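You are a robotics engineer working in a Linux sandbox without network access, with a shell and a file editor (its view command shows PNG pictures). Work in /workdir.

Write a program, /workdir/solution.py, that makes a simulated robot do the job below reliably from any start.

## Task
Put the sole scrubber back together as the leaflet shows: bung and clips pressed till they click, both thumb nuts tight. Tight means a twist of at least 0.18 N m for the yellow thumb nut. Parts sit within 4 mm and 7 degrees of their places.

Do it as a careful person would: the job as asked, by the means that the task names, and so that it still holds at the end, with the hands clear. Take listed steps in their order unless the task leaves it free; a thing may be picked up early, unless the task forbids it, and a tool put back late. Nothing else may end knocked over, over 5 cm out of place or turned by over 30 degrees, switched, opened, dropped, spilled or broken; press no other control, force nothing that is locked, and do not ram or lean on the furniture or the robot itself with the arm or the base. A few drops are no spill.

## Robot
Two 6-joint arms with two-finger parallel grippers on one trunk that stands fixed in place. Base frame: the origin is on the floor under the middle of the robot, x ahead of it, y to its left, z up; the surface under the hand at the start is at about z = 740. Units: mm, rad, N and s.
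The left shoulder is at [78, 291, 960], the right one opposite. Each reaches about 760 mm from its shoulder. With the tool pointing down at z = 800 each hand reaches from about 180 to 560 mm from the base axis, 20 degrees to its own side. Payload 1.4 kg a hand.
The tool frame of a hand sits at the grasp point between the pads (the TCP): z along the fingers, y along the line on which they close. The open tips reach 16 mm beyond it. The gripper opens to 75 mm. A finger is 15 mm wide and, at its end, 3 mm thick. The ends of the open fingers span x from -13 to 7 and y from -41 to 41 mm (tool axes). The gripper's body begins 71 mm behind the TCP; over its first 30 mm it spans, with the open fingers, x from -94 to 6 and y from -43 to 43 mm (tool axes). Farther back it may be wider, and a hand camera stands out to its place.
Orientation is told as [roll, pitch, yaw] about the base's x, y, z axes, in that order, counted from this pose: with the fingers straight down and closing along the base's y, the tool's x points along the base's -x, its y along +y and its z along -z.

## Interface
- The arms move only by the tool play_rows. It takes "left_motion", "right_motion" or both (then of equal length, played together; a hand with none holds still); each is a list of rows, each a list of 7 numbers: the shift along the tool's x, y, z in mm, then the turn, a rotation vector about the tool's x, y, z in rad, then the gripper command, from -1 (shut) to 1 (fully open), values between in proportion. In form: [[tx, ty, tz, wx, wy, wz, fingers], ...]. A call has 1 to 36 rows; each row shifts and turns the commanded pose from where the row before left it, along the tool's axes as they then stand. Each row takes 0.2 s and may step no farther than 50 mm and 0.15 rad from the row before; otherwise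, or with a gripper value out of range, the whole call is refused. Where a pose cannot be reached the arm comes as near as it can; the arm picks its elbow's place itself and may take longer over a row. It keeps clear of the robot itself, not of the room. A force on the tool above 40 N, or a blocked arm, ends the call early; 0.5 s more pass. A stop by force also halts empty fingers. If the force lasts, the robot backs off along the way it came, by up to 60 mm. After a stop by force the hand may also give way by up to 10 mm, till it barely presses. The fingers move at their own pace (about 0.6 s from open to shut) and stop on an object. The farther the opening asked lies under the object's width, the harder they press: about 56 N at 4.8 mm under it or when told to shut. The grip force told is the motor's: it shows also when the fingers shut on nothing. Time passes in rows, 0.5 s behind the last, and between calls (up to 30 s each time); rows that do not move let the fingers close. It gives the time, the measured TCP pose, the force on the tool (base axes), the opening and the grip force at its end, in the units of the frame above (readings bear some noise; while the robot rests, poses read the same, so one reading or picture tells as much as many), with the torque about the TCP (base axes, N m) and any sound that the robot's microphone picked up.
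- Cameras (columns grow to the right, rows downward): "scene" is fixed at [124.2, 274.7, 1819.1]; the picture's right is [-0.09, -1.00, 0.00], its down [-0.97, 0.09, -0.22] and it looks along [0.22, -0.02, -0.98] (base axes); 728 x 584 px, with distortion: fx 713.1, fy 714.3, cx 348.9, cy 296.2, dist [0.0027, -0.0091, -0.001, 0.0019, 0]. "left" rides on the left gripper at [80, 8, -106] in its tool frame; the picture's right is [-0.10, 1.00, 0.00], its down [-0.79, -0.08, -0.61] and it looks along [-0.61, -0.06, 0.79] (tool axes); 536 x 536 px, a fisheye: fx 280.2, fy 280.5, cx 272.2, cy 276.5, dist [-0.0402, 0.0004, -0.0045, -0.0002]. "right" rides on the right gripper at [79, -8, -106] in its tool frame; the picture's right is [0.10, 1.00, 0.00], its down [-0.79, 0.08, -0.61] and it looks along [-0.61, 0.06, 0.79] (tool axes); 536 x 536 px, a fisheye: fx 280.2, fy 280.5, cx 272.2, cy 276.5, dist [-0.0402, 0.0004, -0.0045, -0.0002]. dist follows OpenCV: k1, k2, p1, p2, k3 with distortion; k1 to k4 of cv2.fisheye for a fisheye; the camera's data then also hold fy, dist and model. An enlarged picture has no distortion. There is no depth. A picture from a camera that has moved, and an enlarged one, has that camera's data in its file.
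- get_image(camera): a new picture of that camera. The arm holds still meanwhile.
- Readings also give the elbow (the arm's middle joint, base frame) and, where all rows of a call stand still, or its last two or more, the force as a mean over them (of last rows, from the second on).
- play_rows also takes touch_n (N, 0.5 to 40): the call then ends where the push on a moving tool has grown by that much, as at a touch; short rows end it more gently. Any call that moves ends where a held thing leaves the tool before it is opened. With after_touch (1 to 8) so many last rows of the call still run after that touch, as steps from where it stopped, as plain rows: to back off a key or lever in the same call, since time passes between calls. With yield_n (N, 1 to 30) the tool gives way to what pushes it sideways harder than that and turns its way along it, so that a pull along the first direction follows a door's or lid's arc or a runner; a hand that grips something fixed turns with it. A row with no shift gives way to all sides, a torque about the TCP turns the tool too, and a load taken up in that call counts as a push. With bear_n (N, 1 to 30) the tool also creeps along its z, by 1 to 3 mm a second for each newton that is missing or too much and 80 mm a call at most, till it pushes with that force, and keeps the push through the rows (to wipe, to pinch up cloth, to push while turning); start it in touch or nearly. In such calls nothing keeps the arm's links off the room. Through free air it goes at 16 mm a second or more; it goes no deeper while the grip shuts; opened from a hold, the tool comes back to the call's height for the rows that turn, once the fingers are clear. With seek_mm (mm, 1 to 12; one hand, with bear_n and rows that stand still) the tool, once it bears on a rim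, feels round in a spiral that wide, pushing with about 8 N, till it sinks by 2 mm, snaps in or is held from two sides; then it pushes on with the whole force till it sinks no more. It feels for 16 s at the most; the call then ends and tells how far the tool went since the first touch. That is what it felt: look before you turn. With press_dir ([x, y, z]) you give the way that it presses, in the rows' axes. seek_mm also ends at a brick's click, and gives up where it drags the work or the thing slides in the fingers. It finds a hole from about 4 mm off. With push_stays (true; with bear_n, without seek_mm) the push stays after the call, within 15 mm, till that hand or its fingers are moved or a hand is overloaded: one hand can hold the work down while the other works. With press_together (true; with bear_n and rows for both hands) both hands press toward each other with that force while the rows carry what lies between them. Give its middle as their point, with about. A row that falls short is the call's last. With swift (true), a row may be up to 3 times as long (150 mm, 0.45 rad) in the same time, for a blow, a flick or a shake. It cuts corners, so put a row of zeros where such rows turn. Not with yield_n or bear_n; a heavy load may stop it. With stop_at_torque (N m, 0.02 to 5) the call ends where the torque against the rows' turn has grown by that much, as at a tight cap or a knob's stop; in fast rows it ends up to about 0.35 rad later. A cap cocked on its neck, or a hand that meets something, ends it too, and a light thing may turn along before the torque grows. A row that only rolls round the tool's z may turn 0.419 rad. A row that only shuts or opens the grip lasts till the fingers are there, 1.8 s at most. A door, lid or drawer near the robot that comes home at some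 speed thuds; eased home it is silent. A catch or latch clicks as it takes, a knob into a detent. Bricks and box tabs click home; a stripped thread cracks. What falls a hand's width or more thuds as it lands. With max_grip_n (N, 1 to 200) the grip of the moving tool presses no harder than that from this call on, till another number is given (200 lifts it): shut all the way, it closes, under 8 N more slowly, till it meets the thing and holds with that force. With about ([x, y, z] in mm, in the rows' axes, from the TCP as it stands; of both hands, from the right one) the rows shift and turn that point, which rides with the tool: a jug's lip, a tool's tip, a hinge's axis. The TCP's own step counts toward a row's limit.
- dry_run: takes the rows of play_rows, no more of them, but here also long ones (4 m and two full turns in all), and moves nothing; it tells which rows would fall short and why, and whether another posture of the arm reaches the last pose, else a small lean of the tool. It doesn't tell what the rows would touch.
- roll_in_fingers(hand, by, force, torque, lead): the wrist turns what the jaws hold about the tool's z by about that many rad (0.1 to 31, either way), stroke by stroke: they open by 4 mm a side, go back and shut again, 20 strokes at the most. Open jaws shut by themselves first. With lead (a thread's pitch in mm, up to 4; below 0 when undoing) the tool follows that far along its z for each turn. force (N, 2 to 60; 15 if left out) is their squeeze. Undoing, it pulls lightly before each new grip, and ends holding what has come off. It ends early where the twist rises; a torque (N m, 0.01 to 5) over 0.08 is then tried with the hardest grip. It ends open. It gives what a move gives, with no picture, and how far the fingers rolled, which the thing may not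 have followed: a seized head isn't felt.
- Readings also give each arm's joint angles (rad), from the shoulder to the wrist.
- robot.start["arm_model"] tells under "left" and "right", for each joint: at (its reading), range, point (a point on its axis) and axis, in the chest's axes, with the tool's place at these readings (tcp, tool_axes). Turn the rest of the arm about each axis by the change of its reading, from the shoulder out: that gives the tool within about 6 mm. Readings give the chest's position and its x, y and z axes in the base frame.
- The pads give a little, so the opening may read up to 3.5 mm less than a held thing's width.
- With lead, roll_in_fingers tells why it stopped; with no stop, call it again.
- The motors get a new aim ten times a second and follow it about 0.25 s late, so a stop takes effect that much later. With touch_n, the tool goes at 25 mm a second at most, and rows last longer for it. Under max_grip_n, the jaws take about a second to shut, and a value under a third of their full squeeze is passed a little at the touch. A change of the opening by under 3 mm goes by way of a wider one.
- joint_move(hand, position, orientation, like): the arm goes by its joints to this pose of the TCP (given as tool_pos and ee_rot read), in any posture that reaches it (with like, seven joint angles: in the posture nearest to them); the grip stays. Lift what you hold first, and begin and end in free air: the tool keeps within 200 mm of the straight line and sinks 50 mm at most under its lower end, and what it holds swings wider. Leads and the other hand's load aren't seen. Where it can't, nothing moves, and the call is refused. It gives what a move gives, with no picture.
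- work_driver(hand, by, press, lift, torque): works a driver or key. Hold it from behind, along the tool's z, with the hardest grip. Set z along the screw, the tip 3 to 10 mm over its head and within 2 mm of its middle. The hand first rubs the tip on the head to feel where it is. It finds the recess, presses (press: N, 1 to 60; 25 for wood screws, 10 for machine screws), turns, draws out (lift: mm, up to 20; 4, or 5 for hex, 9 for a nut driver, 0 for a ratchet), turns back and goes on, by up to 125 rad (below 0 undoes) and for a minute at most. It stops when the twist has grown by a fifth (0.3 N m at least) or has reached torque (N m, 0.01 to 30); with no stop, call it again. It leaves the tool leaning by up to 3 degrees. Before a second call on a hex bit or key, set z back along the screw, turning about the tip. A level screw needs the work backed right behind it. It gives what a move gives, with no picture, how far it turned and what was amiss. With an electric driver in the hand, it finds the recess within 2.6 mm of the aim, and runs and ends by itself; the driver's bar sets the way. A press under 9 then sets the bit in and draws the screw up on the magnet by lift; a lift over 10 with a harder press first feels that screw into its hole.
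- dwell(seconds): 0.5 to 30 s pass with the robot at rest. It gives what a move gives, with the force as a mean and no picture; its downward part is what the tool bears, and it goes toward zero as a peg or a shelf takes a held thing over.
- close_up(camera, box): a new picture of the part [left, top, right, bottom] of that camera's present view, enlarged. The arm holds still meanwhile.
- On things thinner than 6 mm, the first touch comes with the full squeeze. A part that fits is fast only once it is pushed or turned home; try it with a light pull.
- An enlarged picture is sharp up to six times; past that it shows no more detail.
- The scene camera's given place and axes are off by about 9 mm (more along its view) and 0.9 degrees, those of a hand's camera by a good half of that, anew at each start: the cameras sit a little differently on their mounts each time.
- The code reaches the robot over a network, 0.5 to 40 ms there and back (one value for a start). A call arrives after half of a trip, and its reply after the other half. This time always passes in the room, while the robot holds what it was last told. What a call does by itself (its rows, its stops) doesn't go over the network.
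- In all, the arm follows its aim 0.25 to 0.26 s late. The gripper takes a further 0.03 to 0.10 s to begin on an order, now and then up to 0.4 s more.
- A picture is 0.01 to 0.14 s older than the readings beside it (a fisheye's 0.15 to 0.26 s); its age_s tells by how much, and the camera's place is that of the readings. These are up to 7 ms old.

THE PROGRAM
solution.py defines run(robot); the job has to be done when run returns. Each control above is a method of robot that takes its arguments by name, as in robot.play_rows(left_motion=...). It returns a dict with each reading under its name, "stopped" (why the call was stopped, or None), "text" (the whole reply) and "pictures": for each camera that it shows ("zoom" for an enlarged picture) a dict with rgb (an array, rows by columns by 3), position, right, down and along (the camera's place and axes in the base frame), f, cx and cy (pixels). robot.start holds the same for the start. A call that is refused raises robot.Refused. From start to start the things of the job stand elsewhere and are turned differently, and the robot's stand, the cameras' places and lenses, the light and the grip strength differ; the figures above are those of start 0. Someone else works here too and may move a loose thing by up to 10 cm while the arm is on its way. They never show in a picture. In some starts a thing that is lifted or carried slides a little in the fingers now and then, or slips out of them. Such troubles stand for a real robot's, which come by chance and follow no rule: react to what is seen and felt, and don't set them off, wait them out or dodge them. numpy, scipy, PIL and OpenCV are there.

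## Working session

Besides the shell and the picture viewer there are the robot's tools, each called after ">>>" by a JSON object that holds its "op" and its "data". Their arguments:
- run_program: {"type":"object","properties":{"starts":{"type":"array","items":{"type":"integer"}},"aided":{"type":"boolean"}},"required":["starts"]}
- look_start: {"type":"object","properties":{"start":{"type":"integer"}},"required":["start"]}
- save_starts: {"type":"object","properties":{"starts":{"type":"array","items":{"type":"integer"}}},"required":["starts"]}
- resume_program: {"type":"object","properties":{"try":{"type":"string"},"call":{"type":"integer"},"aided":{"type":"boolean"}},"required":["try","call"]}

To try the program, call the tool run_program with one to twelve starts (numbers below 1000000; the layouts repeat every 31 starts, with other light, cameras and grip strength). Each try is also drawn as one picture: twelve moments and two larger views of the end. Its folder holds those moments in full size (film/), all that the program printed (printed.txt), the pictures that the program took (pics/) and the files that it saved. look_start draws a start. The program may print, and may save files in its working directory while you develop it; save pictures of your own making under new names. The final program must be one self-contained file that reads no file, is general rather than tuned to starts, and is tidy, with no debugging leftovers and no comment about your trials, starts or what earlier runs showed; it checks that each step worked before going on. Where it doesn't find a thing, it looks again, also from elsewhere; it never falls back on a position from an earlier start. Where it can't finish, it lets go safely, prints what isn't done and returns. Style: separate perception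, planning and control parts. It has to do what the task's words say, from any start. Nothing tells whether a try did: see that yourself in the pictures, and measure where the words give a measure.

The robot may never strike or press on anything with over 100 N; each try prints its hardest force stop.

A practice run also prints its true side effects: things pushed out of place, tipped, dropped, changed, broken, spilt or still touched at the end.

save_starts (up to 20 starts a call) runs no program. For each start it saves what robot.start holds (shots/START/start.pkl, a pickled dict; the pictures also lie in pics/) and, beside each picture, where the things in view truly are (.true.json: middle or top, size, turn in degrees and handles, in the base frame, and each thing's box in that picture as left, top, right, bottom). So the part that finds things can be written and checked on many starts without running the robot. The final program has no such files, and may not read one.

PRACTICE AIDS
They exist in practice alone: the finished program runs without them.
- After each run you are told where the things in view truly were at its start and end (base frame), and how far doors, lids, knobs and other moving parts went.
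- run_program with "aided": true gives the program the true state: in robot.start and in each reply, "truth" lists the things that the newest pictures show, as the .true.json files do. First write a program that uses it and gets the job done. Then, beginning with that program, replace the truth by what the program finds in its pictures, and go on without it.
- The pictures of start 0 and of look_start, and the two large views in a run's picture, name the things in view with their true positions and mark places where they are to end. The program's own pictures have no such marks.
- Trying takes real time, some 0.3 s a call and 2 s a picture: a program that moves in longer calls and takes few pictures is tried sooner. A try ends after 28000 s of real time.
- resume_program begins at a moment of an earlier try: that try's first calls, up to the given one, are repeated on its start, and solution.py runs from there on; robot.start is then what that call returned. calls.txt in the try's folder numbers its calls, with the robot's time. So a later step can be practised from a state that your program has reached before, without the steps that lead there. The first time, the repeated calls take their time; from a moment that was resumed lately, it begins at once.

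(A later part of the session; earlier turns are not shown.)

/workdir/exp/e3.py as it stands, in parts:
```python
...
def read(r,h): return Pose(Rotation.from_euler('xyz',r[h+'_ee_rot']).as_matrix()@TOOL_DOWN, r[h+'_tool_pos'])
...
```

```bash
cd /workdir && cat > chk.py <<'EOF'
"""Undefined and unused global names in solution.py."""
import dis, builtins, sys, types, ast
src=open(sys.argv[1] if len(sys.argv)>1 else 'solution.py').read()
code=compile(src,'solution.py','exec')
used=set(); attrs=set()
def walk(c):
    for i in dis.get_instructions(c):
        if i.opname in('LOAD_GLOBAL','LOAD_NAME'): used.add(i.argval)
        if i.opname in('LOAD_ATTR','LOAD_METHOD'): attrs.add(i.argval)
    for k in c.co_consts:
        if isinstance(k,types.CodeType): walk(k)
walk(code)
defined={i.argval for i in dis.get_instructions(code) if i.opname=='STORE_NAME'}
tree=ast.parse(src)
cls=set()
for n in ast.walk(tree):
    if isinstance(n,ast.ClassDef):
        for b in n.body:
            if isinstance(b,ast.FunctionDef):
                cls.add(b.name)
                if b.name not in attrs and not b.name.startswith('__'): print('unused method',n.name,b.name)
            elif isinstance(b,ast.Assign):
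                for t in b.targets:
                    for x in ast.walk(t):
                        if isinstance(x,ast.Name): cls.add(x.id)
print('undefined',sorted(used-defined-set(dir(builtins))-cls-{'__annotations__'}))
print('unused',sorted(defined-used))
print('long lines',sum(len(l)>130 for l in src.split('\n')), max(map(len,src.split('\n'))))
EOF
python3 chk.py; cat src/z_main.py src/t_handle.py src/u_nuts.py
```

```text
unused method View on_level
unused method P persistent_id
unused method P reducer_override
unused method U persistent_load
undefined []
unused ['BRUSH', 'BUNG', 'layout_of', 'restore', 'true_of']
long lines 28 373


# =============================================================================
# The job
# =============================================================================

ATTEMPTS = 16
LOOKS_PER_GRIP = 3


class Job(Fitter):
    """Puts the parts in, one after the other, and copes with what goes wrong."""

    def mount(self, kind):
        """Gets one more part of a kind into its seat, and a nut tight."""
        world, done = self.world, len(self.world.seated)
        world.in_vain.clear()
        for _ in range(ATTEMPTS):
            with self.guarded():
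                if len(world.seated) == done:
                    self.advance(kind)
                if len(world.seated) > done and (kind is not NUT or self.tighten(world.seated[-1][1])):
                    return
        raise Unfinished(f"the {kind.name} would not go into its place")

    def advance(self, kind):
        """Takes a part, unless one is held, and brings it to its seat or to a stopover."""
        if not self.held:
            thing, move, self.goal = self.choose(kind)
            (self.drag if isinstance(move, Drag) else self.take)(thing, move)
        if not self.held:
            return
        if self.goal in kind.seats:
            self.fit_in(self.held, self.goal)
        else:
            self.set_down(self.held, self.goal)

    def choose(self, kind):
        """The thing to take next, how to take it and where to; what lies on the scrubber comes first."""
        world, seats = self.world, self.world.free_seats(kind)
        for thorough in (False, True):
            if thorough or world.lacks(kind):
                self.search_for(kind, thorough)
            options = []
            for thing in world.candidates(kind)[:len(seats)]:
                cost, pick, goal = self.planner(thing).choose(thing, seats)
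                note("PLAN", kind.name, thing.middle, "cost %.1f" % cost, pick and (pick.hand, 'drag' if isinstance(pick, Drag) else 'askew' if pick.askew else round(math.degrees(pick.grasp.tilt)), pick.opening), goal and goal.p)  #DEV
                cost += 20 * (world.level_at(thing.middle) <= BOARD_TOP) + 40 * (world.credit(thing) < 0.7)
                options += [(cost, thing, pick, goal)] if pick else []
            if options:
                return min(options, key=cost_of)[1:]
        raise Unfinished(f"no {kind.name} was found where a hand can take it")

    def fit_in(self, held, seat):
        """Sets a held part into a seat and lets it go; failing that, makes a place on the table its goal."""
        landings = []
        for _ in range(LOOKS_PER_GRIP):
            grip, turned = held.grip, self.bring(held, seat)
            checkpoint("hover", self)  #DEV
            if turned is None:
                break
            if grip.gap(held.grip)[0] > 1.5:
                landings.clear()
            if self.set_in(held, turned, landings):
                self.world.seated.append((held.kind, seat))
                self.let_go(held, hover_height(held.kind, seat))
                self.confirm(self.arms[held.hand], held.kind, turned)
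                return
        self.goal = self.stopover_for(held) or seat

    def confirm(self, arm, kind, seat):
        """Looks whether the part that was set in last sits right, and counts it as loose again if it doesn't."""
        sprung = kind.clicks and not arm.latched()
        fit = self.view_seated(arm, kind, seat)
        if fit.share < 0.25 and self.look_from_above(seat(kind.middle)[None]):
            fit = self.view_seated(self.busy, kind, seat)
        distance, angle = kind.gap(seat, fit.pose)
        if sprung or fit.share > 0.45 and (distance > 4 or angle > math.radians(7)):
            self.world.seated.pop()
            self.world.loose.append(Thing(kind, fit.pose, 1.0))
        elif fit.share < 0.2 and not kind.clicks:
            self.world.seated.pop()
            self.last_seen = seat.p

    def finish(self):
        """Sets down whatever is still held, and takes the hands clear."""
        for _ in range(3):
            with self.guarded():
                if self.held:
                    pose = self.stopover_for(self.held)
                    self.set_down(self.held, pose) if pose else self.let_go(self.held, 0)
                for arm in self.arms.values():
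                    self.park(arm)
                return


def run(robot):
    job, remaining = Job(robot), [kind for kind in STEPS for _ in kind.seats]
    try:
        job.survey()
        while remaining:
            checkpoint("step", job, remaining)  #DEV
            job.mount(remaining[0])
            remaining.pop(0)
    except (Unfinished, Stopped, robot.Refused) as trouble:
        print(f"Stopped early: {trouble}. Not done: {', '.join(kind.name for kind in remaining)}.")
    job.finish()


# =============================================================================
# Control: taking and setting parts
# =============================================================================

TAPS_PER_LOOK = 4
LIGHT_PUSH, DRAG_PUSH = 3.0, 4.5
CLIP_INSET, CLIP_OUTSET = 2.3, 2.5


def outward_of(kind, seat):
    """The way from a clip's seat to its end plate; no way for other parts."""
    return vec(np.sign(seat.p[0]) * (kind is CLIP), 0, 0)


class Handler(Station):
    """Takes parts from the table and sets them into their seats."""

    def study(self, arm, thing):
        """Looks closely at a loose thing; gives it as it lies now, or None if it is gone."""
        world, kind = self.world, thing.kind
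        screens = world.screens() + world.bodies(thing)
        capture = self.look(arm)
        level = max(world.level_at(thing.middle), thing.pose(kind.corners)[:, 2].min() - 4)
        seen = identify([self.calibration.shot(capture).behind(screens)], kind, thing.middle, level, 14)
        note("study", kind.name, round(seen.score, 2), seen.middle - thing.middle)  #DEV
        world.loose.remove(thing)
        if seen.score > 0.6:
            zoom = self.zoom(capture, seen.pose(kind.corners)).behind(screens)
            fit = fit_any_rest(zoom, kind, [seen.pose, thing.pose], level)
            show_part("rest", zoom, kind, fit, seen.pose)  #DEV
            if fit.share > 0.27:
                world.loose.append(Thing(kind, fit.pose, max(seen.score, 0.9)))
                return world.loose[-1]
        world.doubted.append(thing)
        self.last_seen = thing.middle
        world.take_in([self.calibration.shot(capture).behind(world.screens())], kind)
        return None

    def approach(self, thing, move):
        """Looks at a thing and takes a hand up to it; gives the thing and the move as they are now, or None for either."""
        arm, skin = self.arms[move.hand], thing.pose(thing.kind.skin[::3])
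        hidden = self.planner(thing).share_in_sight(move.start(self.calibration.mounts[arm.hand].p), skin) < 0.6
        if not (hidden and self.look_from_above(skin, thing=thing)):
            self.travel(arm, move.start, opening=move.opening)
        seen = self.study(self.busy, thing)
        if seen is None or np.linalg.norm(seen.middle - thing.middle) > 20:
            return seen, None
        planned, move = move, self.planner(seen).move_again(seen, move, seen.middle - thing.middle)
        if not move:
            return seen, None
        if hidden or move.start.gap(planned.start)[1] > 0.3:
            self.travel(arm, move.start, opening=move.opening)
            self.look(arm)
        near, far = move.along(move.way_in)
        arm.asked = move.opening
        arm.glide([far, near])
        arm.settle(near, PAD, 1.2, tries=2)
        return seen, move

    def drag(self, thing, move):
        """Draws a thing along the table under a fingertip."""
        thing, move = self.approach(thing, move)
        if not move:
            return
        arm, sunk = self.arms[move.hand], -(DRAG_GAP + 2) * UP
        arm.push([move.tool.shifted(sunk)], move.tip, -DRAG_PUSH * UP)
        first = arm.tool(move.tip)
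        note("drag from", first - thing.middle, arm.reply[arm.hand + "_force"])  #DEV
        try:
            arm.push([move.tool.shifted(sunk + move.way_out[-2])], move.tip, -DRAG_PUSH * UP)
        finally:
            thing.pose = thing.pose.shifted((arm.tool(move.tip) - first) * (1, 1, 0))
        note("drag to", arm.tool(move.tip) - first, "of", move.way_out[-2], arm.reply[arm.hand + "_force"])  #DEV
        arm.relax()
        arm.glide([arm.tool.shifted(move.way_out[-1] - move.way_out[-2])])

    def take(self, thing, pick):
        """Picks a thing up; gives it as Held, or None if it wasn't where it was expected or wasn't caught."""
        thing, pick = self.approach(thing, pick)
        if not pick:
            return None
        arm = self.arms[pick.hand]
        arm.glide([pick.tool], 5)
        arm.settle(pick.tool, PAD, 1.2, tries=2)
        note("at part", pick.tool.inv()(arm.tool.p), np.degrees(pick.tool.gap(arm.tool)[1]).round(2))  #DEV
        grip = arm.tool.inv() @ pick.tool @ pick.held.grip
        if pick.tool.gap(arm.tool)[0] < 4:
            arm.grip(0)
            note("gripped", arm.opening, "of", pick.held.width, pick.tool.inv()(arm.tool.p), arm.reply[arm.hand + "_grasp_force"])  #DEV
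        if not -5 < arm.opening - pick.held.width < 2:
            self.world.in_vain.append(pick.tool)
            arm.grip(pick.opening)
            arm.relax()
            arm.glide(pick.along(pick.way_in))
            return None
        self.world.loose.remove(thing)
        self.held = dataclasses.replace(pick.held, grip=grip.shifted((0, -grip(thing.kind.middle)[1], 0)))
        arm.relax()
        arm.glide(pick.along(pick.way_out))
        return self.held

    def inspect(self, held):
        """Looks at the scrubber and at the held part, and tells how far that part lay from where it was thought to."""
        arm, kind = self.arms[held.hand], held.kind
        capture = self.look(arm, [(kind.body, arm.tool @ held.grip)])
        expected = arm.tool @ held.grip
        zoom = self.zoom(capture, expected(kind.corners)).behind(self.world.screens())
        fit = fit_held(zoom, kind, arm.tool, held.grip)
        show_part("held", zoom, kind, fit, expected, [(SCRUBBER_BODY + [drum(7.4, (-53, -52), centre=(0, WELL_Y))], Pose())])  #DEV
        if fit.share < 0.2:
            return 0.0
        held.grip = arm.tool.inv() @ fit.pose
        distance, angle = kind.gap(expected, fit.pose)
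        return distance + 100 * angle

    def bring(self, held, seat):
        """Carries a part over a seat and sees how it lies; gives the seat as it is best turned for that, or None."""
        arm, kind, hover = self.arms[held.hand], held.kind, None
        for _ in range(3):
            turned, cost = self.planner().best_place(held, seat, hover)
            if cost == np.inf:
                return None
            hover = held.tool_for(turned, hover_height(kind, seat))
            self.travel(arm, hover, held.grip(kind.skin))
            if self.inspect(held) < 12:
                return turned
        return None

    def offset(self, held, seat):
        return self.arms[held.hand].tool(held.grip.p) - seat.p

    def enter_upright(self, held, aim):
        """Lines a held part up just over its opening and lets it a little way in."""
        arm, kind = self.arms[held.hand], held.kind
        arm.glide([held.tool_for(aim, kind.entry + 7)], 8)
        arm.settle(held.tool_for(aim, kind.entry + 3.5), held.grip.p, 0.6, 3, max(kind.shape.size / 2, 50))
        state(self, arm, held, aim, "settled")  #DEV
        arm.feel_along([held.tool_for(aim, min(kind.entry - 8, kind.inside - 4))], 2.5)

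    def enter_by_corner(self, held, aim):
        """Dips a corner of a close-fitting plate into its opening, slides it against both walls and levels it there."""
        arm, mouth, half = self.arms[held.hand], aim.shifted(UP * held.kind.entry), held.kind.corners.max(axis=0) * (1, 1, 0)
        ways = []
        for side in grid((-1, 1), (-1, 1), [0]):
            leaning = mouth.turned(np.cross(UP, side * 4 / (half + UP)), mouth.p + side * half)
            poses = [leaning.shifted(side * along + UP * z) for along, z in ((-2.5, 9), (-2.5, 4), (-2.5, -4), (6, -4))]
            ways.append([held.tool_for(pose) for pose in (*poses, mouth.shifted(side * 6 - UP * 12))])
        over, near, *inward = ways[self.planner().costs(arm.hand, ways, held.width).argmin()]
        arm.glide([over], 8)
        arm.settle(near, held.grip.p, 0.7, 3, 100)
        state(self, arm, held, aim, "settled")  #DEV
        arm.feel_along(inward, 3)

    def press_home(self, held, seat):
        """Presses a part that is in its opening down, a clip along its end plate, and tells whether it went home."""
        arm, kind, outward = self.arms[held.hand], held.kind, outward_of(held.kind, seat)
        aim = seat.shifted(CLIP_OUTSET * outward)
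        way = [held.tool_for(aim, self.offset(held, seat)[2])] if outward.any() else []
        arm.sounds.clear()
        with contextlib.suppress(Stopped):
            for force in (LIGHT_PUSH, *kind.forces):
                arm.push([*way, held.tool_for(aim)], held.grip.p, 1.5 * outward - force * UP)
                state(self, arm, held, seat, f"pressed {force:.0f}")  #DEV
                way, height = [], self.offset(held, seat)[2]
                if (arm.latched() if kind.clicks else height < 3) or (force > 20 and height > 3):
                    break
        return arm.latched() if kind.clicks else self.offset(held, seat)[2] < min(kind.inside, 12)

    def set_in(self, held, seat, landings):
        """Feels for a seat's opening and takes a part home; notes where it landed in vain, and tells whether it is home."""
        arm, kind = self.arms[held.hand], held.kind
        middle, drift = seat.shifted(-CLIP_INSET * outward_of(kind, seat)), np.zeros(3)
        for _ in range(TAPS_PER_LOOK):
            aim = middle.shifted(next_tap(kind, landings) - drift)
            (self.enter_by_corner if kind is SIEVE else self.enter_upright)(held, aim)
            state(self, arm, held, seat, "entered")  #DEV
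            landing = self.offset(held, middle)
            if landing[2] < kind.inside and self.press_home(held, seat):
                return True
            if kind is not SIEVE:
                drift = (drift + np.clip(landing + middle.p - aim.p, -2, 2) * (1, 1, 0)) / 2
            landings.append(aim.p - middle.p if kind is SIEVE else landing)
            arm.relax()
            arm.feel_along([arm.tool.shifted(UP * (kind.entry + 8 - self.offset(held, seat)[2]))], 6)
            if landing[2] < kind.inside < kind.entry:
                break
        arm.glide([held.tool_for(seat, hover_height(kind, seat))])
        return False

    def let_go(self, held, rise):
        arm = self.arms[held.hand]
        arm.relax(arm.bend_for(held.grip.p, -LIGHT_PUSH * UP * held.kind.clicks))
        arm.grip(self.planner().release_opening(held, arm.tool))
        self.held = None
        arm.glide([arm.tool.shifted(UP * rise)])

    def stopover_for(self, held):
        return self.planner().best_stopover([(0.0, held)], self.world.free_seats(held.kind))[2]

    def set_down(self, held, pose):
        """Sets a held part down on the table, in another pose if it turns out to lie differently in the fingers."""
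        arm, kind = self.arms[held.hand], held.kind
        self.travel(arm, held.tool_for(pose, STOPOVER_HEIGHT), held.grip(kind.skin))
        if self.inspect(held) > 12:
            pose = self.stopover_for(held) or pose
            self.travel(arm, held.tool_for(pose, STOPOVER_HEIGHT), held.grip(kind.skin))
            self.inspect(held)
        arm.glide([held.tool_for(pose, 10)])
        arm.settle(held.tool_for(pose, 6), held.grip.p, 1.5, tries=2)
        arm.feel_along([held.tool_for(pose, -5)], 2.5)
        state(self, arm, held, pose, "set down")  #DEV
        self.world.loose.append(Thing(kind, pose, 1.0))
        self.let_go(held, STOPOVER_HEIGHT + 10)

    def view_seated(self, arm, kind, seat):
        """A fit of a part that should sit in a seat, from where the hand stands."""
        capture = self.look(arm, [(kind.body, seat)])
        others = [(solids, pose) for solids, pose in self.world.screens() if solids is not kind.body]
        zoom = self.zoom(capture, seat(kind.corners)).behind(others)
        fit = fit_seated(zoom, kind, seat)
        show_part("done", zoom, kind, fit, seat)  #DEV
        tell_truth(self, kind)  #DEV
        return fit


# =============================================================================
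# Control: thumb nuts
# =============================================================================

THREAD_PITCH = 1.15
RUNNING_GRIP, RUNNING_TORQUE = 22, 0.13
TIGHT_TWIST, TWIST_STEP, TWIST_STEPS = 0.42, math.radians(4), 14
MOST_TURNS = 9


class Fitter(Handler):
    """Runs the thumb nuts down their studs, by strokes about the vertical, and twists them tight."""

    def tighten(self, seat):
        """Tells whether it got the nut on a seat down and tight; counts a nut that isn't there as lost."""
        home = seat.shifted(-THREAD_LENGTH * UP)
        cost, hand, stroke = self.planner().best_stroke(home)
        if hand is None:
            raise Unfinished("no hand has room to turn the thumb nut")
        note("STROKES", hand, len(stroke), round(cost, 1), "tilt", 180 - np.degrees(stroke[0].lean).round())  #DEV
        arm = self.arms[hand]
        self.travel(arm, backed_off(stroke[0]).shifted(UP * THREAD_LENGTH), opening=STROKE_OPENING)
        fit = self.view_seated(arm, NUT, home.toward(seat, 0.5))
        checkpoint("nut", self, seat)  #DEV
        height = np.clip(fit.pose.p[2] - home.p[2] - 2, 0, 5) if fit.share > 0.4 else 3.0
        arm.glide([stroke[0].shifted(UP * height)], 5)
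        tight = self.run_down(arm, stroke, height)
        arm.relax()
        lost = arm.opening < 10
        arm.grip(STROKE_OPENING)
        arm.glide([backed_off(arm.tool)], 8)
        fit = self.view_seated(arm, NUT, home)
        if lost and fit.share < 0.4:
            self.world.seated.pop()
            self.last_seen = seat.p
        return tight and not (fit.share > 0.6 and NUT.gap(home, fit.pose)[0] > 4)

    def run_down(self, arm, stroke, height):
        """Turns a nut from some height over its home until it is tight, and tells whether it got so."""
        angle, free_twists = STROKE_STEP * (len(stroke) - 1), [0.08]
        for _ in range(math.ceil(MOST_TURNS * 2 * math.pi / angle)):
            tools = [tool.shifted(UP * height) for tool in stroke]
            self.open_and_return(arm, tools)
            ran = arm.wind(arm.joints_for(tools[1:]), RUNNING_GRIP, RUNNING_TORQUE)
            log_stroke(self, arm, tools[-1], "ran" if ran else "STUCK")  #DEV
            height = max(height - THREAD_PITCH * tools[0].gap(arm.tool)[1] / (2 * math.pi), 0)
            if ran and arm.opening < 10:
                return False
            if ran:
                free_twists.append(arm.twist)
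                continue
            self.open_and_return(arm, tools)
            if self.twist_tight(arm, tools, max(np.median(free_twists), 0.08)):
                return True
        return False

    def open_and_return(self, arm, tools):
        """Lets go of the nut and goes back to the first of a stroke's poses."""
        path = arm.joints_for(tools)
        arm.asked = STROKE_OPENING
        arm.go_freely(path[:max(np.abs(path - arm.joints).sum(axis=1).argmin(), 1)][::-1], wait=1)
        arm.settle(tools[0], PAD, 2.0, tries=2)
        log_stroke(self, arm, tools[0], "  back")  #DEV

    def twist_tight(self, arm, tools, free_twist):
        """Grips a nut hard and twists it step by step; tells whether it came to bear the torque that is wanted."""
        arm.grip(0)
        for count in range(1, min(TWIST_STEPS, int((len(tools) - 1) * STROKE_STEP / TWIST_STEP)) + 1):
            tool = tools[0].turned(-UP * count * TWIST_STEP, tools[0](PAD))
            arm.feel_along([tool], 4)
            lag = math.degrees(rotvec_of(arm.tool.R @ tool.R.T)[2])
            log_stroke(self, arm, tool, f"twist {count}")  #DEV
            if lag > 6 or lag > 2.5 and arm.twist - free_twist > TIGHT_TWIST:
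                return True
        arm.relax()
        return False
```

```bash
cd /workdir && sed -n 1,300p src/p_plan.py
```

```text
# =============================================================================
# Planning
# =============================================================================

TILTS = np.radians(np.arange(-45, 76, 7.5))
TIP_CORNERS = np.array([(7, 0, 16), (-6, 0, 16), (-20, 0, 0)], float)
GAPS = ((10.0, 0.0), (6.0, 0.3), (3.5, 0.9))
RELEASE_GAP = 3.5
LEAST_SLACK, SAFE_SLACK, LEAST_ROOM = 1.5, 5.0, 0.2
STOPOVER_HEIGHT = 30.0
DRAG_REACH, DRAG_STEP, DRAG_GAP = 240.0, 30.0, 3.0
AWKWARD, RISKY, DEAD_END, IMPOSSIBLE = 2.5, 3.5, 10.0, 20.0
STROKE_STEP, STROKE_STEPS, STROKE_OPENING = math.radians(7.5), 16, 41.0
CLEAR_SIGHT = unit(vec(-0.3, 0, 1))


@functools.lru_cache(maxsize=None)
def gripper_skin(opening):
    """Points all over the gripper, and the room in mm that each should keep."""
    fingers = [solid.skin(5 if solid.middle[2] > -13 else 9) for solid in finger_solids(opening)]
    rest = [solid.skin(15) for solid in palm_solids(opening) + CAMERA_SOLIDS + [ROLL_MOTOR]]
    points = np.vstack(fingers + rest)
    return points, np.clip(2.5 + 0.1 * (16 - points[:, 2]), 2.5, 12), len(rest[-1])


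def hold_pose(hold, tilt):
    """The tool's pose in a part's frame when it holds the part with a tilt."""
    tool = tool_pose(np.zeros(3), hold.yaw, tilt)
    tool = tool.shifted(-tool(PAD))
    return tool.shifted(UP * (hold.tips - tool(TIP_CORNERS)[:, 2].min()))


def backed_off(tool):
    return tool.shifted(-45 * tool.R[:, 2])


@dataclass
class Held:
    """A part in a hand, with its pose in the tool's frame."""
    kind: Kind
    hand: str
    width: float
    grip: Pose

    def tool_for(self, pose, height=0.0):
        return pose.shifted(UP * height) @ self.grip.inv()


@dataclass
class Grasp:
    """A hand, a hold and a tilt for a kind of part."""
    kind: Kind
    hand: str
    hold: Hold
    tilt: float

    @property
    def cost(self):
        return self.hold.cost + 0.8 * abs(self.tilt - 0.25)

    def held(self, lift=np.zeros(3)):
        """The part as this grasp holds it, with the tool shifted along the part's axes."""
        return Held(self.kind, self.hand, self.hold.width, hold_pose(self.hold, self.tilt).shifted(lift).inv())


def grasps_of(kind):
    ways = itertools.product(HANDS, [hold for hold in kind.holds if hold.tips is not None], TILTS)
    return sorted((Grasp(kind, *way) for way in ways), key=lambda grasp: grasp.cost)


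@dataclass
class Move:
    """How a hand goes to a thing: its pose and opening there, and the shifts that it comes by and goes by."""
    hand: str
    tool: Pose
    opening: float
    way_in: list
    way_out: list
    cost: float

    @property
    def start(self):
        return self.tool.shifted(self.way_in[-1])

    @property
    def chain(self):
        return self.along([0, *self.way_in, sum(self.way_in) / 2, *self.way_out])

    def along(self, way):
        return [self.tool.shifted(shift) for shift in way]


@dataclass
class Pick(Move):
    """A move that takes a thing. One that is `askew` has a hold instead of a grasp, and the fingers turn the thing into line."""
    grasp: object
    held: Held

    @property
    def askew(self):
        return isinstance(self.grasp, Hold)


@dataclass
class Drag(Move):
    """A move that draws a thing along the table under a fingertip. That tip is planned to pass a little above it."""
    tip: np.ndarray


def bite(points):
    """How deep points in the tool's frame lie within the outline of the pads."""
    x, z = points[..., 0], points[..., 2]
    return np.min([16 - z, z + 19, 7 - x, 0.745 * (x + 6) - 0.667 * (z - 16)], axis=0)


def skewed_grips(kind, hold, settings):
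    """Tool poses in a part's frame, as stacks of turns and places, and what each costs for being skew or shallow.

    A setting tells which of the part's alike turns is meant, the swivel, incline and tilt of the tool, and the place
    of its pad's middle: across the hold's face, along the closing line, and in height.
    """
    frames = np.array(kind.alike)[settings[:, 0].astype(int)] @ turn_z(hold.yaw)
    turns = Rotation.from_euler("ZXY", settings[:, 1:4]).as_matrix() @ TOOL_DOWN
    places = settings[:, 4:7] - turns @ PAD
    face = grid(np.linspace(*hold.across, 9), [-hold.width / 2, hold.width / 2], np.linspace(*hold.height, 9))
    depth = bite((face - places[:, None]) @ turns).reshape(-1, 9, 2, 9).max(axis=(1, 3)).min(axis=1)
    skew = np.linalg.norm(settings[:, 1:3] * kind.telling[[2, 0]] * (1, 1.6), axis=1)
    cost = hold.cost + 2.5 * skew ** 2 + np.clip(1.6 - depth / 4.5, 0, 1) + 0.03 * np.abs(settings[:, 5])
    return frames @ turns, np.einsum("nij,nj->ni", frames, places), np.where(depth > 3, cost, np.inf)


def top_of(thing, offsets):
    """The points of a thing's top at some offsets from its middle, and whether it is flat there for a fingertip."""
    eye = thing.middle + 5000 * UP
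    places = np.pad(offsets, ((0, 0), (0, 1))) + vec((0, 0, 0), (4, 0, 0), (-4, 0, 0), (0, 4, 0), (0, -4, 0))[:, None]
    drops = cast(thing.kind.body, thing.pose.inv()(eye), unit(places.reshape(-1, 3) - 5000 * UP) @ thing.pose.R)[0]
    drops = np.minimum(drops, 6000).reshape(5, -1)
    return eye + places[0] - np.outer(drops[0], UP), (drops[0] < 6000) & (np.ptp(drops, axis=0) < 2.5)


def evolved(rate, bounds):
    """The possible settings that were bred for low cost, each with its cost. A bound is lowest, highest and scatter."""
    (low, high, scatter), random = np.transpose(bounds), np.random.default_rng(0)
    settings, kept, costs = random.uniform(low, high, (40000, len(low))), np.empty((0, len(low))), np.empty(0)
    for share in (1.5, 1, 1, 0.7, 0.5, 0.3, 0):
        kept, costs = np.vstack([kept, settings]), np.append(costs, rate(settings))
        best = np.argsort(costs)[:40]
        kept, costs = kept[best], costs[best]
        if costs[0] > IMPOSSIBLE + 15 * share:
            break
        settings = np.repeat(kept[:15], 30, axis=0)
        settings = np.clip(settings + share * random.normal(0, scatter, settings.shape), low, high)
    return [(setting, cost) for setting, cost in zip(kept, costs) if cost < IMPOSSIBLE]


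class Planner:
    """Chooses grips and paths that the arms reach and that keep clear of all that is known."""

    def __init__(self, calibration, world, without=None, besides=()):
        self.calibration, self.world = calibration, world
        placed = [*world.obstacles(without), (TRUNK, calibration.stand()), *((thing.kind.body, thing.pose) for thing in besides)]
        self.solids = [solid.placed(pose) for solids, pose in placed for solid in solids]

    def distance(self, points, enough, table=TABLE - 2):
        """Each point's distance from the table and the obstacles, as far as it is below `enough`."""
        flat = points.reshape(-1, 3).astype(np.float32)
        columns = np.ascontiguousarray(flat.T)
        distance = np.minimum(columns[2] - table, enough)
        for solid in self.solids:
            low, high = solid.corners.min(axis=0) - enough, solid.corners.max(axis=0) + enough
            near = np.nonzero((columns[2] < high[2]) & (columns[0] > low[0]) & (columns[0] < high[0])
                              & (columns[1] > low[1]) & (columns[1] < high[1]))[0]
            distance[near] = np.minimum(distance[near], solid.depth(flat[near]))
        return distance.reshape(points.shape[:-1])

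    def clearance(self, tools, joints, opening, load=None, least=0.0):
        """The share of the wanted room that the gripper and its load keep at each tool pose, 1 being all of it."""
        skin, wanted, motor = gripper_skin(round(opening))
        points = np.repeat(skin[None], len(tools), axis=0)
        unroll = Rotation.from_rotvec(joints[:, 5:] * UP * self.calibration.arms["left"].roll_sense).as_matrix()
        points[:, -motor:] = (points[:, -motor:] - ROLL_AXIS) @ unroll + ROLL_AXIS
        if load is not None:
            points = np.concatenate([points, np.repeat(load[None], len(tools), axis=0)], axis=1)
            wanted = np.concatenate([wanted, np.full(len(load), 2.0)])
        points = points @ np.array([tool.R.T for tool in tools]) + np.array([tool.p for tool in tools])[:, None]
        wanted = np.maximum(wanted, least)
        return np.minimum((self.distance(points, wanted.max()) / wanted).min(axis=1), 1)

    def costs(self, hand, chains, opening, graded=False):
        """What it costs to pass through each chain of tool poses, for want of reach and room.

        A chain that is impossible costs inf or, if `graded`, IMPOSSIBLE and the more the farther it is off.
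        """
        joints, slack = self.calibration.solve(hand, [tool for chain in chains for tool in chain])
        joints, slack = joints.reshape(len(chains), -1, 6), slack.reshape(len(chains), -1).min(axis=1)
        across, down = np.array([chain[0].R[2, 1:] for chain in chains]).T
        room = np.where((slack > (-40 if graded else LEAST_SLACK)) & (down < -0.3), 1.0, -9.0)
        for stage in range(joints.shape[1]):
            alive = np.nonzero(room > (-3 if graded else LEAST_ROOM))[0]
            if len(alive):
                tools = [chains[index][stage] for index in alive]
                room[alive] = np.minimum(room[alive], self.clearance(tools, joints[alive, stage], opening))
        costs = 3 * (1 - room) + np.maximum(1 - slack / 30, 0) + 2 * np.maximum(1 - slack / 7, 0)
        costs += 0.05 * np.abs(joints[:, 0, 5]) + 0.1 * np.abs(joints[:, 0, 4] - math.pi / 2) + 0.6 * np.abs(across)
        for tried in self.world.in_vain:
            gaps = np.array([(np.linalg.norm(chain[0].p - tried.p) / 50, np.linalg.norm(chain[0].R - tried.R) / 0.3) for chain in chains])
            costs += np.exp(-np.sum(gaps ** 2, axis=1))
        return costs + np.where((room > LEAST_ROOM) & (slack > LEAST_SLACK), 0, IMPOSSIBLE if graded else np.inf)

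    def best_pick(self, thing, grasp, near=None):
        """The cheapest way to take a thing with a grasp, or None."""
        kind, heights = thing.kind, thing.pose(thing.kind.corners)[:, 2]
        ways = []
        for part in (thing.pose @ Pose(R) for R in kind.alike):
            tool = grasp.held().tool_for(part)
            lift = max(heights.min() + 3 - tool(TIP_CORNERS)[:, 2].min(), 0)
            if lift < 6 and tool.R[2, 2] < -0.45 and abs(tool.R[2, 1]) < (0.6 if kind is ROLLER else 0.3):
                ways.append((grasp.held(lift * part.R[2]), tool.shifted(UP * lift)))
        best = None
        for gap, gap_cost in GAPS if ways else ():
            opening = min(grasp.hold.width + 2 * gap, WIDE_OPEN)
            picks = []
            for held, tool in ways:
                rise = max(heights.max() - tool(TIP_CORNERS)[:, 2].min() + 10, 32)
                cost = gap_cost + grasp.cost + (3 * near.gap(tool)[1] if near else 0)
                for slant, extra in ((UP, 0), (tool.R[:, 2] / tool.R[2, 2], 0.3)):
                    way = [UP * 12, UP * 12 + slant * rise]
                    picks.append(Pick(grasp.hand, tool, opening, way, way, cost + extra, grasp, held))
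            chains = [pick.along([0, pick.way_in[1] / 2, pick.way_in[1]]) for pick in picks]
            for pick, cost in zip(picks, self.costs(grasp.hand, chains, opening)):
                pick.cost += cost
            for pick in sorted(picks, key=lambda pick: pick.cost):
                if pick.cost >= (best.cost if best else np.inf):
                    break
                if self.lifts_freely(thing, pick):
                    best = pick
            if best and best.cost < grasp.cost + 0.5:
                break
        return best

    def lifts_freely(self, thing, pick):
        """Whether the palm spares the thing, and the thing comes out without brushing anything."""
        skin = thing.pose(thing.kind.skin)
        in_tool = pick.tool.inv()(skin)
        if min(solid.depth(in_tool).min() for solid in palm_solids(round(pick.opening))) < 6:
            return False
        distance = self.distance(np.stack([skin + shift for shift in np.linspace(*pick.way_out, 3)]), 4.0)
        return distance[1:].min() >= min(distance[0].min() - 0.5, 3.0)

    def pick_askew(self, thing, hand, hold, near=None):
        """The cheapest way to get any grip on a thing by a hold, or None."""
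        kind, top = thing.kind, thing.pose(thing.kind.corners)[:, 2].max()
        around = Planner(self.calibration, self.world, thing, [thing])
        openings = sorted({min(hold.width + 2 * gap, WIDE_OPEN) for gap in (3.5, 6, 10, 18)})

        def pick_of(tool, setting):
            slant = tool.R @ (math.sin(setting[8]), 0, -math.cos(setting[8]))
            length = np.clip((top + 10 - tool(TIP_CORNERS)[:, 2].min()) / max(slant[2], 0.1), 40, 60)
            return Pick(hand, tool, openings[int(setting[7])], [slant * 12, slant * length], [], 0.0, hold, None)

        def rate(settings):
            R, p, costs = skewed_grips(kind, hold, settings)
            R, p = thing.pose.R @ R, thing.pose(p)
            costs += 4 / (np.take(openings, settings[:, 7].astype(int)) - hold.width - 2 * np.abs(settings[:, 5])).clip(1, 20)
            costs += 3 * np.linalg.norm(R - near.R, axis=(1, 2)) if near else 0
            costs[(R[:, 2, 2] > -0.3) | (np.abs(R[:, 2, 1]) > (0.95 if kind is ROLLER else 0.5))] = np.inf
            return around.thinned_costs(hand, R, p, costs, lambda index: pick_of(Pose(R[index], p[index]), settings[index]))

        bounds = [(0, len(kind.alike) - 0.01, 0), (-0.6, 0.6, 0.07), (-0.5, 0.5, 0.07), (-math.pi, math.pi, 0.07),
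                  (hold.across[0] - 8, hold.across[1] + 8, 2), (-6, 6, 1.5), (hold.height[0] - 4, hold.height[1] + 8, 2),
                  (0, len(openings) - 0.01, 0.4), (-0.9, 0.9, 0.15)]
        for setting, cost in evolved(rate, bounds):
            (R,), (p,), _ = skewed_grips(kind, hold, setting[None])
            pick = pick_of(thing.pose @ Pose(R, p), setting)
            (R,), (p,), _ = skewed_grips(kind, hold, setting[None, :7] * (0, 0, 0, 1, 1, 0, 1))
            upward = Pose(min(kind.alike, key=lambda alike: round(alike[:, 2] @ R[:, 2], 2)))
            pick.held, pick.cost = Held(kind, hand, hold.width, Pose(R, p).inv() @ upward), cost
            if self.with_way_out(thing, pick):
                return pick
        return None

    def thinned_costs(self, hand, R, p, costs, move_of):
        """Adds the graded costs of the ways to many tool poses; the less promising ones are dropped early, at inf."""
        alive = np.nonzero(np.isfinite(costs))[0]
        if len(alive):
            slack = self.calibration.solve(hand, list(map(Pose, R[alive], p[alive])))[1]
            alive = alive[np.argsort(np.maximum(4 - slack, 0), kind="stable")[:min((slack > -25).sum(), 2000)]]
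        moves, total = {index: move_of(index) for index in alive}, costs
        for chain_of, count in ((lambda move: [move.tool], 2000), (lambda move: move.chain, 200)):
            alive, total = alive[np.argsort(total[alive])[:count]], np.full(len(costs), np.inf)
            for opening in {moves[index].opening for index in alive}:
                group = [index for index in alive if moves[index].opening == opening]
                total[group] = costs[group] + self.costs(hand, [chain_of(moves[index]) for index in group], opening, True)
        return total

    def with_way_out(self, thing, pick):
        """A pick with the straightest way up that frees the thing, or None."""
        inward = unit((self.calibration.stand()(self.calibration.arms[pick.hand].foot) - pick.tool.p) * (1, 1, 0))
```

```bash
cd /workdir && sed -n 300,580p src/p_plan.py
```

```text
        inward = unit((self.calibration.stand()(self.calibration.arms[pick.hand].foot) - pick.tool.p) * (1, 1, 0))
        for slant in (UP, UP + 0.15 * inward, UP + 0.4 * inward, pick.way_in[0] / pick.way_in[0][2]):
            pick.way_out = [slant * 12, slant * 45]
            chain = pick.along(np.linspace(*pick.way_out, 3))
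            if self.costs(pick.hand, [chain], pick.held.width)[0] < np.inf and self.lifts_freely(thing, pick):
                return pick
        return None

    def move_again(self, thing, move, shift):
        """A move like an earlier one for a thing that turned out to lie a little shifted, or None."""
        if isinstance(move, Drag):
            return dataclasses.replace(move, tool=move.tool.shifted(shift)) if np.linalg.norm(shift) < 5 else None
        if move.askew:
            return self.pick_askew(thing, move.hand, move.grasp, move.tool)
        return self.best_pick(thing, move.grasp, move.tool)

    def release_opening(self, held, tool):
        """How wide the fingers should open to leave a part: as wide as there is room for."""
        chain = [tool, tool.shifted(UP * 15), tool.shifted(UP * 30)]
        openings = [(min(held.width + 2 * gap, WIDE_OPEN), cost) for gap, cost in GAPS]
        return min((cost + self.costs(held.hand, [chain], opening, True)[0], opening) for opening, cost in openings)[1]

    def awkwardness(self, kind, pose):
        """What the best plain grip on an upright part would cost."""
        costs = []
        for grasp in (grasp for grasp in grasps_of(kind) if grasp.tilt in TILTS[::2]):
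            tools = [grasp.held().tool_for(pose @ Pose(R)) for R in kind.alike[::2 if kind.alike is ROUND else 1]]
            chains = [[tool, tool.shifted(45 * UP)] for tool in tools]
            costs.append(grasp.cost + self.costs(grasp.hand, chains, grasp.hold.width + 12).min())
        return min(costs)

    def drag_outlook(self, thing, shifts):
        """How far from an easy grip a thing would be after each of some shifts; inf where it is blocked or no nearer."""
        kind, skin, level = thing.kind, thing.pose(thing.kind.skin[::3]), self.world.level_at(thing.middle)
        room = self.distance(skin + np.linspace(0, shifts, 17)[:, :, None], 8, -np.inf).min(axis=2)
        free = (room.min(axis=0) >= min(room[0, 0] - 0.5, 5)) & on_table(thing.middle + shifts, kind.shape.size / 2 + 10)
        free &= self.world.level_at(thing.middle + shifts) > level - 10
        pose = kind.resting(turn_z(thing.pose.yaw), *thing.middle[:2], level)
        costs = np.array([self.awkwardness(kind, pose.shifted(shift)) if clear else np.inf for shift, clear in zip(shifts, free)])
        outlook = np.min(costs + np.linalg.norm(shifts[:, None] - shifts, axis=2) / 50, axis=1)
        gains = free & (outlook < outlook[len(shifts) // 2] - 0.5)
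        return np.where(gains, outlook + np.linalg.norm(shifts, axis=1) / 120, np.inf)

    def best_drag(self, thing):
        """The cheapest way to draw a thing to where it is easier to take, or None."""
        shifts, reach = level_shifts(DRAG_REACH, DRAG_STEP), thing.kind.shape.size / 2
        outlook, around = self.drag_outlook(thing, shifts), Planner(self.calibration, self.world, thing, [thing])

        def drags_of(hand, settings):
            """A setting: the tool's yaw, incline and tilt, the finger, its place on the thing, the shift and the way in."""
            R = Rotation.from_euler("ZXY", settings[:, :3]).as_matrix() @ TOOL_DOWN
            finger, ends = np.round(settings[:, 3]), KDTree(shifts[:, :2]).query(settings[:, 6:8])[1]
            tips = np.column_stack([0.5 - 6.5 * np.tanh(5 * R[:, 2, 0]), finger * (WIDE_OPEN / 2 + 1.2), np.full(len(R), 16)])
            spots, flat = top_of(thing, settings[:, 4:6])
            p = spots + DRAG_GAP * UP - np.einsum("nij,nj->ni", R, tips)
            costs = outlook[ends] + np.linalg.norm(settings[:, 4:6], axis=1) / reach * 1.5 + 0.2 * np.abs(finger)

            def drag_of(index):
                slant, shift = vec(*settings[index, 8:], 1), shifts[ends[index]]
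                return Drag(hand, Pose(R[index], p[index]), WIDE_OPEN * abs(finger[index]), [slant * 8, slant * 35],
                            [*np.linspace(0, shift, 8)[1:], shift + slant * 25], 0.0, tips[index])
            return R, p, np.where(flat & (R[:, 2, 2] < -0.3), costs, np.inf), drag_of

        bounds = [(-math.pi, math.pi, 0.1), (-0.9, 0.9, 0.07), (-1.1, 1.2, 0.07), (-1.4, 1.4, 0.15), *[(-reach / 1.5, reach / 1.5, 2)] * 2,
                  *[(-DRAG_REACH, DRAG_REACH, 20)] * 2, *[(-0.6, 0.6, 0.15)] * 2]
        found = [dataclasses.replace(drags_of(hand, setting[None])[3](0), cost=cost) for hand in HANDS
                 for setting, cost in evolved(lambda settings: around.thinned_costs(hand, *drags_of(hand, settings)), bounds)[:1]]
        return min(found, key=lambda drag: drag.cost, default=None)

    def lowering_costs(self, held, poses, height):
        """What it costs to lower a held part from a height into each of some poses, and to let it go."""
        chains = [[held.tool_for(pose, z) for z in np.linspace(0, height, 2 + int(height / 35))] for pose in poses]
        level = [abs(chain[0].R[2, 1]) < 0.6 for chain in chains]
        return np.where(level, self.costs(held.hand, chains, held.width + 2 * RELEASE_GAP), np.inf)

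    def best_place(self, held, seat, near=None):
        """The cheapest turn of a seat for a held part, and its cost."""
        turned = [seat @ Pose(R) for R in held.kind.alike]
        costs = self.lowering_costs(held, turned, hover_height(held.kind, seat))
        costs += [0.5 * near.gap(held.tool_for(pose))[1] if near else 0 for pose in turned]
        return turned[costs.argmin()], costs.min()

    def choose(self, thing, seats):
        """The cheapest way on for a thing: its cost, a Move, and for a Pick one of the seats or else a stopover."""
        picks, best = [], (np.inf, None, None)
        for grasp in grasps_of(thing.kind):
            pick = self.best_pick(thing, grasp) if grasp.cost < best[0] else None
            picks += [pick] if pick else []
            for seat in seats if pick and pick.cost < best[0] else ():
                best = min(best, (pick.cost + self.best_place(pick.held, seat)[1], pick, seat), key=cost_of)
        picks = best_few(picks, lambda pick: (pick.cost, pick.grasp))
        if not picks or picks[0].cost > AWKWARD:
            holds = {hold.width: hold for hold in thing.kind.holds[::-1]}.values()
            picks += filter(None, (self.pick_askew(thing, hand, hold) for hand in HANDS for hold in holds))
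            picks.sort(key=lambda pick: pick.cost)
        if picks and best[0] > picks[0].cost + 2:
            cost, index, pose = self.best_stopover([(pick.cost, pick.held) for pick in picks], seats)
            best = min(best, (cost + 1, picks[index], pose), key=cost_of)
        drag = self.best_drag(thing) if not picks or picks[0].cost > RISKY else None
        return (drag.cost + 2, drag, None) if drag and drag.cost + 2 < best[0] else best

    def best_stopover(self, ways, seats):
        """Where on the table a part is best set down, to be gripped anew for one of some seats.

        It can be held in several `ways`, each with its cost. Gives the cost, the way's index and the part's pose.
        """
        kind = ways[0][1].kind
        onward = [(grasp.cost + min(self.best_place(grasp.held(), seat)[1] for seat in seats), grasp) for grasp in grasps_of(kind)]
        onward = [(cost, grasp.held()) for cost, grasp in best_few(onward, lambda pair: pair) if cost < np.inf]
        good_enough = ways[0][0] + min(map(cost_of, onward), default=DEAD_END) + 0.8
        best, spots = (np.inf, 0, None), self.free_spots(kind, [held.hand for _, held in ways[:1] + onward[:1]])
        for rest in kind.rests:
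            for x, y, _ in spots:
                poses = [kind.resting(yaw @ rest @ flip, x, y, TABLE) for flip in TWO_WAYS for yaw in ROUND]
                down = np.array([cost + self.lowering_costs(held, poses, STOPOVER_HEIGHT) for cost, held in ways])
                down += self.crowding(kind, poses)
                if down.min() >= best[0]:
                    continue
                up = np.full(len(poses), DEAD_END + ways[0][0] + poses[0].lean)
                for cost, held in onward:
                    up = np.minimum(up, cost + self.lowering_costs(held, poses, STOPOVER_HEIGHT + 15))
                up = up.min() if kind.alike is ROUND and rest is kind.rests[0] else np.minimum(up, np.roll(up, len(ROUND)))
                way, index = np.unravel_index((down + up).argmin(), down.shape)
                best = min(best, ((down + up).min(), way, poses[index]), key=cost_of)
                if best[0] < good_enough:
                    return best
            if best[0] < DEAD_END + ways[0][0]:
                break
        return best

    def crowding(self, kind, poses):
        """What it costs that a part in each of some poses comes near to other things or to the table's edge."""
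        skins = np.array([pose(kind.skin[::3]) for pose in poses])
        room = self.distance(skins, 20, -np.inf).min(axis=1)
        return np.where((room > 6) & on_table(skins).all(axis=1), 1 - room / 20, np.inf)

    def free_spots(self, kind, hands):
        """Places on the table with room for a part, those in easy reach of some hands first."""
        spots = grid(*(np.arange(*span, 30) for span in TABLE_TOP), [TABLE + 4])
        room = max(np.median(kind.shape.high - kind.shape.low) / 2 + 10, 42)
        spots = spots[on_table(spots, room - 5) & (self.distance(spots, room, -np.inf) >= room)]
        feet = [self.calibration.stand()(self.calibration.arms[hand].foot) for hand in hands]
        awkward = sum((np.linalg.norm((spots - foot)[:, :2], axis=1) - 400) ** 2 for foot in feet)
        return spots[np.argsort(awkward)[:40]]

    def best_stroke(self, seat):
        """The cheapest long clockwise stroke round a seated nut: its cost, the hand, and the tool's poses."""
        best = np.inf, None, None
        for grasp in grasps_of(NUT):
            if grasp.cost > best[0]:
                break
            tools = [grasp.held().tool_for(seat @ Pose(turn_z(-angle))) for angle in np.arange(0, 6.28, STROKE_STEP)]
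            along = self.costs(grasp.hand, [[tool, tool.shifted(UP * 4)] for tool in tools], STROKE_OPENING)
            worst = self.costs(grasp.hand, [[backed_off(tool)] for tool in tools], STROKE_OPENING)
            for count in range(1, STROKE_STEPS + 2):
                worst = np.maximum(worst, np.roll(along, 1 - count))
                first = worst.argmin()
                cost = grasp.cost + worst[first] + 2.5 * (STROKE_STEPS + 1) / count
                best = min(best, (cost, grasp.hand, (2 * tools)[first:first + count]), key=cost_of) if count > 4 else best
        return best

    def first_free(self, hand, tools, room):
        """The first of some tool poses that the arm reaches and that keeps so much room, or None."""
        joints, slack = self.calibration.solve(hand, tools)
        for tool, angles in itertools.compress(zip(tools, joints), slack > 2 * SAFE_SLACK):
            if self.clearance([tool], angles[None], WIDE_OPEN, least=room)[0] >= 1:
                return tool
        return None

    def share_in_sight(self, eye, points):
        """The share of some points that no obstacle hides from an eye."""
        spokes = points - eye
        return np.mean(cast(self.solids, eye, unit(spokes))[0] > np.linalg.norm(spokes, axis=1) - 2)

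    def lookout(self, hand, target, sights=(), earlier=()):
        """The cost and the tool pose for a camera to look down on a target and see some points, unlike some earlier eyes."""
        toward = target - self.calibration.stand()(self.calibration.arms[hand].foot)
        bearing = turn_z(math.atan2(toward[1], toward[0]))
        slants = grid((-0.9, -0.65, -0.45, -0.3, -0.15, 0, 0.2), (-0.6, -0.3, 0, 0.3, 0.6), [1])
        eyes = (target + vec(240, 280, 330, 400, 500)[:, None, None] * unit(slants) @ bearing.T).reshape(-1, 3)
        distances, sight_lines = np.linalg.norm(target - eyes, axis=1), unit(target - eyes)
        eye_costs = np.abs(distances - 280) / 250 + np.abs(np.arccos(-sight_lines[:, 2]) - 0.15)
        eye_costs += sum(np.maximum(1 - np.linalg.norm(eyes - other, axis=1) / 100, 0) for other in earlier)
        eye_costs += [5 * (1 - self.share_in_sight(eye, sights)) if len(sights) else 0 for eye in eyes]
        angles = grid((0, -0.3, -0.6, -0.9), both_ways(2, 0.4), np.arange(-0.6, 0.5, 0.2))
        turns = bearing @ Rotation.from_euler("YZY", angles).as_matrix() @ TOOL_DOWN
        seen = sight_lines @ turns
        costs = eye_costs + 1.5 * np.arccos(np.minimum(seen @ CLEAR_SIGHT, 1)) + np.abs(angles) @ vec([0.4], [0.2], [0])
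        places = eyes - (turns @ self.calibration.mounts[hand].p)[:, None]
        costs[(seen[..., 0] < -0.38 * seen[..., 2]) | (seen @ self.calibration.mounts[hand].R[:, 2] < 0.68)] = np.inf
        costs[places[..., 2] < STUD_TOP + 45] = np.inf
        order = np.argsort(costs, axis=None)[:np.isfinite(costs).sum()]
        options = {Pose(turns[i], places[i, j]): costs[i, j] for i, j in zip(*np.unravel_index(order, costs.shape))}
        tool = self.first_free(hand, list(options), 45)
        return options.get(tool, np.inf), tool

    def chance_of_finding(self, places, last_seen):
        """How likely a missing thing is at each of some places: most where it was last seen or nothing was ever seen."""
        feet = [self.calibration.stand()(arm.foot) for arm in self.calibration.arms.values()]
        remote = np.min([np.linalg.norm((places - foot)[..., :2], axis=-1) for foot in feet], axis=0)
        chance = (1 + 5.0 * self.world.unseen) * np.clip((780 - remote) / 100, 0, 1) * np.exp(-(places[..., 0] / 400) ** 2)
        if last_seen is not None:
            chance += 20 * np.exp(-np.sum((places - last_seen)[..., :2] ** 2, axis=-1) / 110 ** 2)
        return chance * (self.distance(places + 5 * UP, 9, -np.inf) > 8) * (places[..., 1] < 200)

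    def parking(self, hand):
        """A tool pose that leaves the table to the other arm."""
        foot = self.calibration.arms[hand].foot
        bearings = np.sign(foot[1]) * vec(1.1, 0.9, 1.3, 1.5, 0.7, 1.7, 0.5)
        tools = [self.calibration.stand() @ tool_pose((*(foot + turn_z(bearing)[:, 0] * 235)[:2], 1015), bearing)
                 for bearing in bearings]
        return self.first_free(hand, tools, 70) or self.first_free(hand, tools, 35) or tools[0]

    def route(self, hand, start, goal, opening, load=None):
        """Joint angles to pass through from one set to another, and the share of the wanted room that they keep."""
        ends = [start, goal]
        tools = [self.calibration.tool(hand, joints) for joints in ends]
        enough = self.clearance(tools, np.array(ends), opening, load, 14).min() - 0.05
        ways = [[], *([a] for end in tools for a in self.raised(hand, end))]
        ways += [[a, b] for a in self.raised(hand, tools[0]) for b in self.raised(hand, tools[1])]
        ways = sorted(([start, *way, goal] for way in ways), key=lambda way: sum(map(joint_gap, way, way[1:])))
        rooms, best, best_room = {}, None, -np.inf
        for way in ways:
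            room = 1.0
            for a, b in zip(way, way[1:]):
                key = a.tobytes(), b.tobytes()
                if key not in rooms and room > best_room:
                    joints = np.linspace(a, b, math.ceil(joint_gap(a, b) / 18) + 2)
                    clear = self.clearance([self.calibration.tool(hand, q) for q in joints], joints, opening, load, 14)
                    rooms[key] = min(clear.min(), self.calibration.arms[hand].room(joints).min() / SAFE_SLACK)
                room = min(room, rooms.get(key, -np.inf))
            if room > best_room:
                best, best_room = way, room
            if room >= enough:
                break
        return best, best_room

    def raised(self, hand, tool):
        """Joint angles that hold the tool higher, and nearer to the arm's foot where that is needed."""
        inward = unit((self.calibration.stand()(self.calibration.arms[hand].foot) - tool.p) * (1, 1, 0))
        found = []
        for height in (z for z in (30, 75, 120, 165, 215) if z > tool.p[2] - 20):
            pulls = [tool.shifted(UP * (height - tool.p[2]) + inward * pull) for pull in (0, 25, 50, 90, 140, 200, -50, -100)]
            joints, slack = self.calibration.solve(hand, pulls)
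            found += list(joints[slack > SAFE_SLACK][[0, 2] if (slack > SAFE_SLACK).sum() > 2 else slice(1)])
        return found


def cost_of(option):
    return option[0]


def best_few(options, cost_and_grasp):
    """The cheapest option for each hand, hold and rough tilt, the cheapest first."""
    kept = {}
    for option in sorted(options, key=lambda option: cost_and_grasp(option)[0]):
        grasp = cost_and_grasp(option)[1]
        kept.setdefault((grasp.hand, grasp.hold, grasp.tilt // 0.39), option)
    return list(kept.values())[:6]


def next_tap(kind, landings):
    """The likeliest offset of an opening from its expected place, after a part has missed it at some offsets."""
    offsets = level_shifts(6, 0.25)
    chance = 1 / (1 + np.sum(offsets ** 2, axis=1) / 6) ** 2
    for landing in landings:
        chance *= 1 - 0.92 * np.exp(-0.7 * np.sum(((offsets - landing)[:, :2] / kind.play) ** 2, axis=1) ** 2)
    return offsets[chance.argmax()]


def joint_gap(a, b):
    """About how many mm the gripper goes between two sets of joint angles."""
    return np.linalg.norm((b - a) * (450, 450, 400, 250, 200, 130))


def hover_height(kind, seat):
    """How far above its seat a part waits before it goes in."""
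    return max(kind.entry, -seat.p[2] + 5) + 16
```

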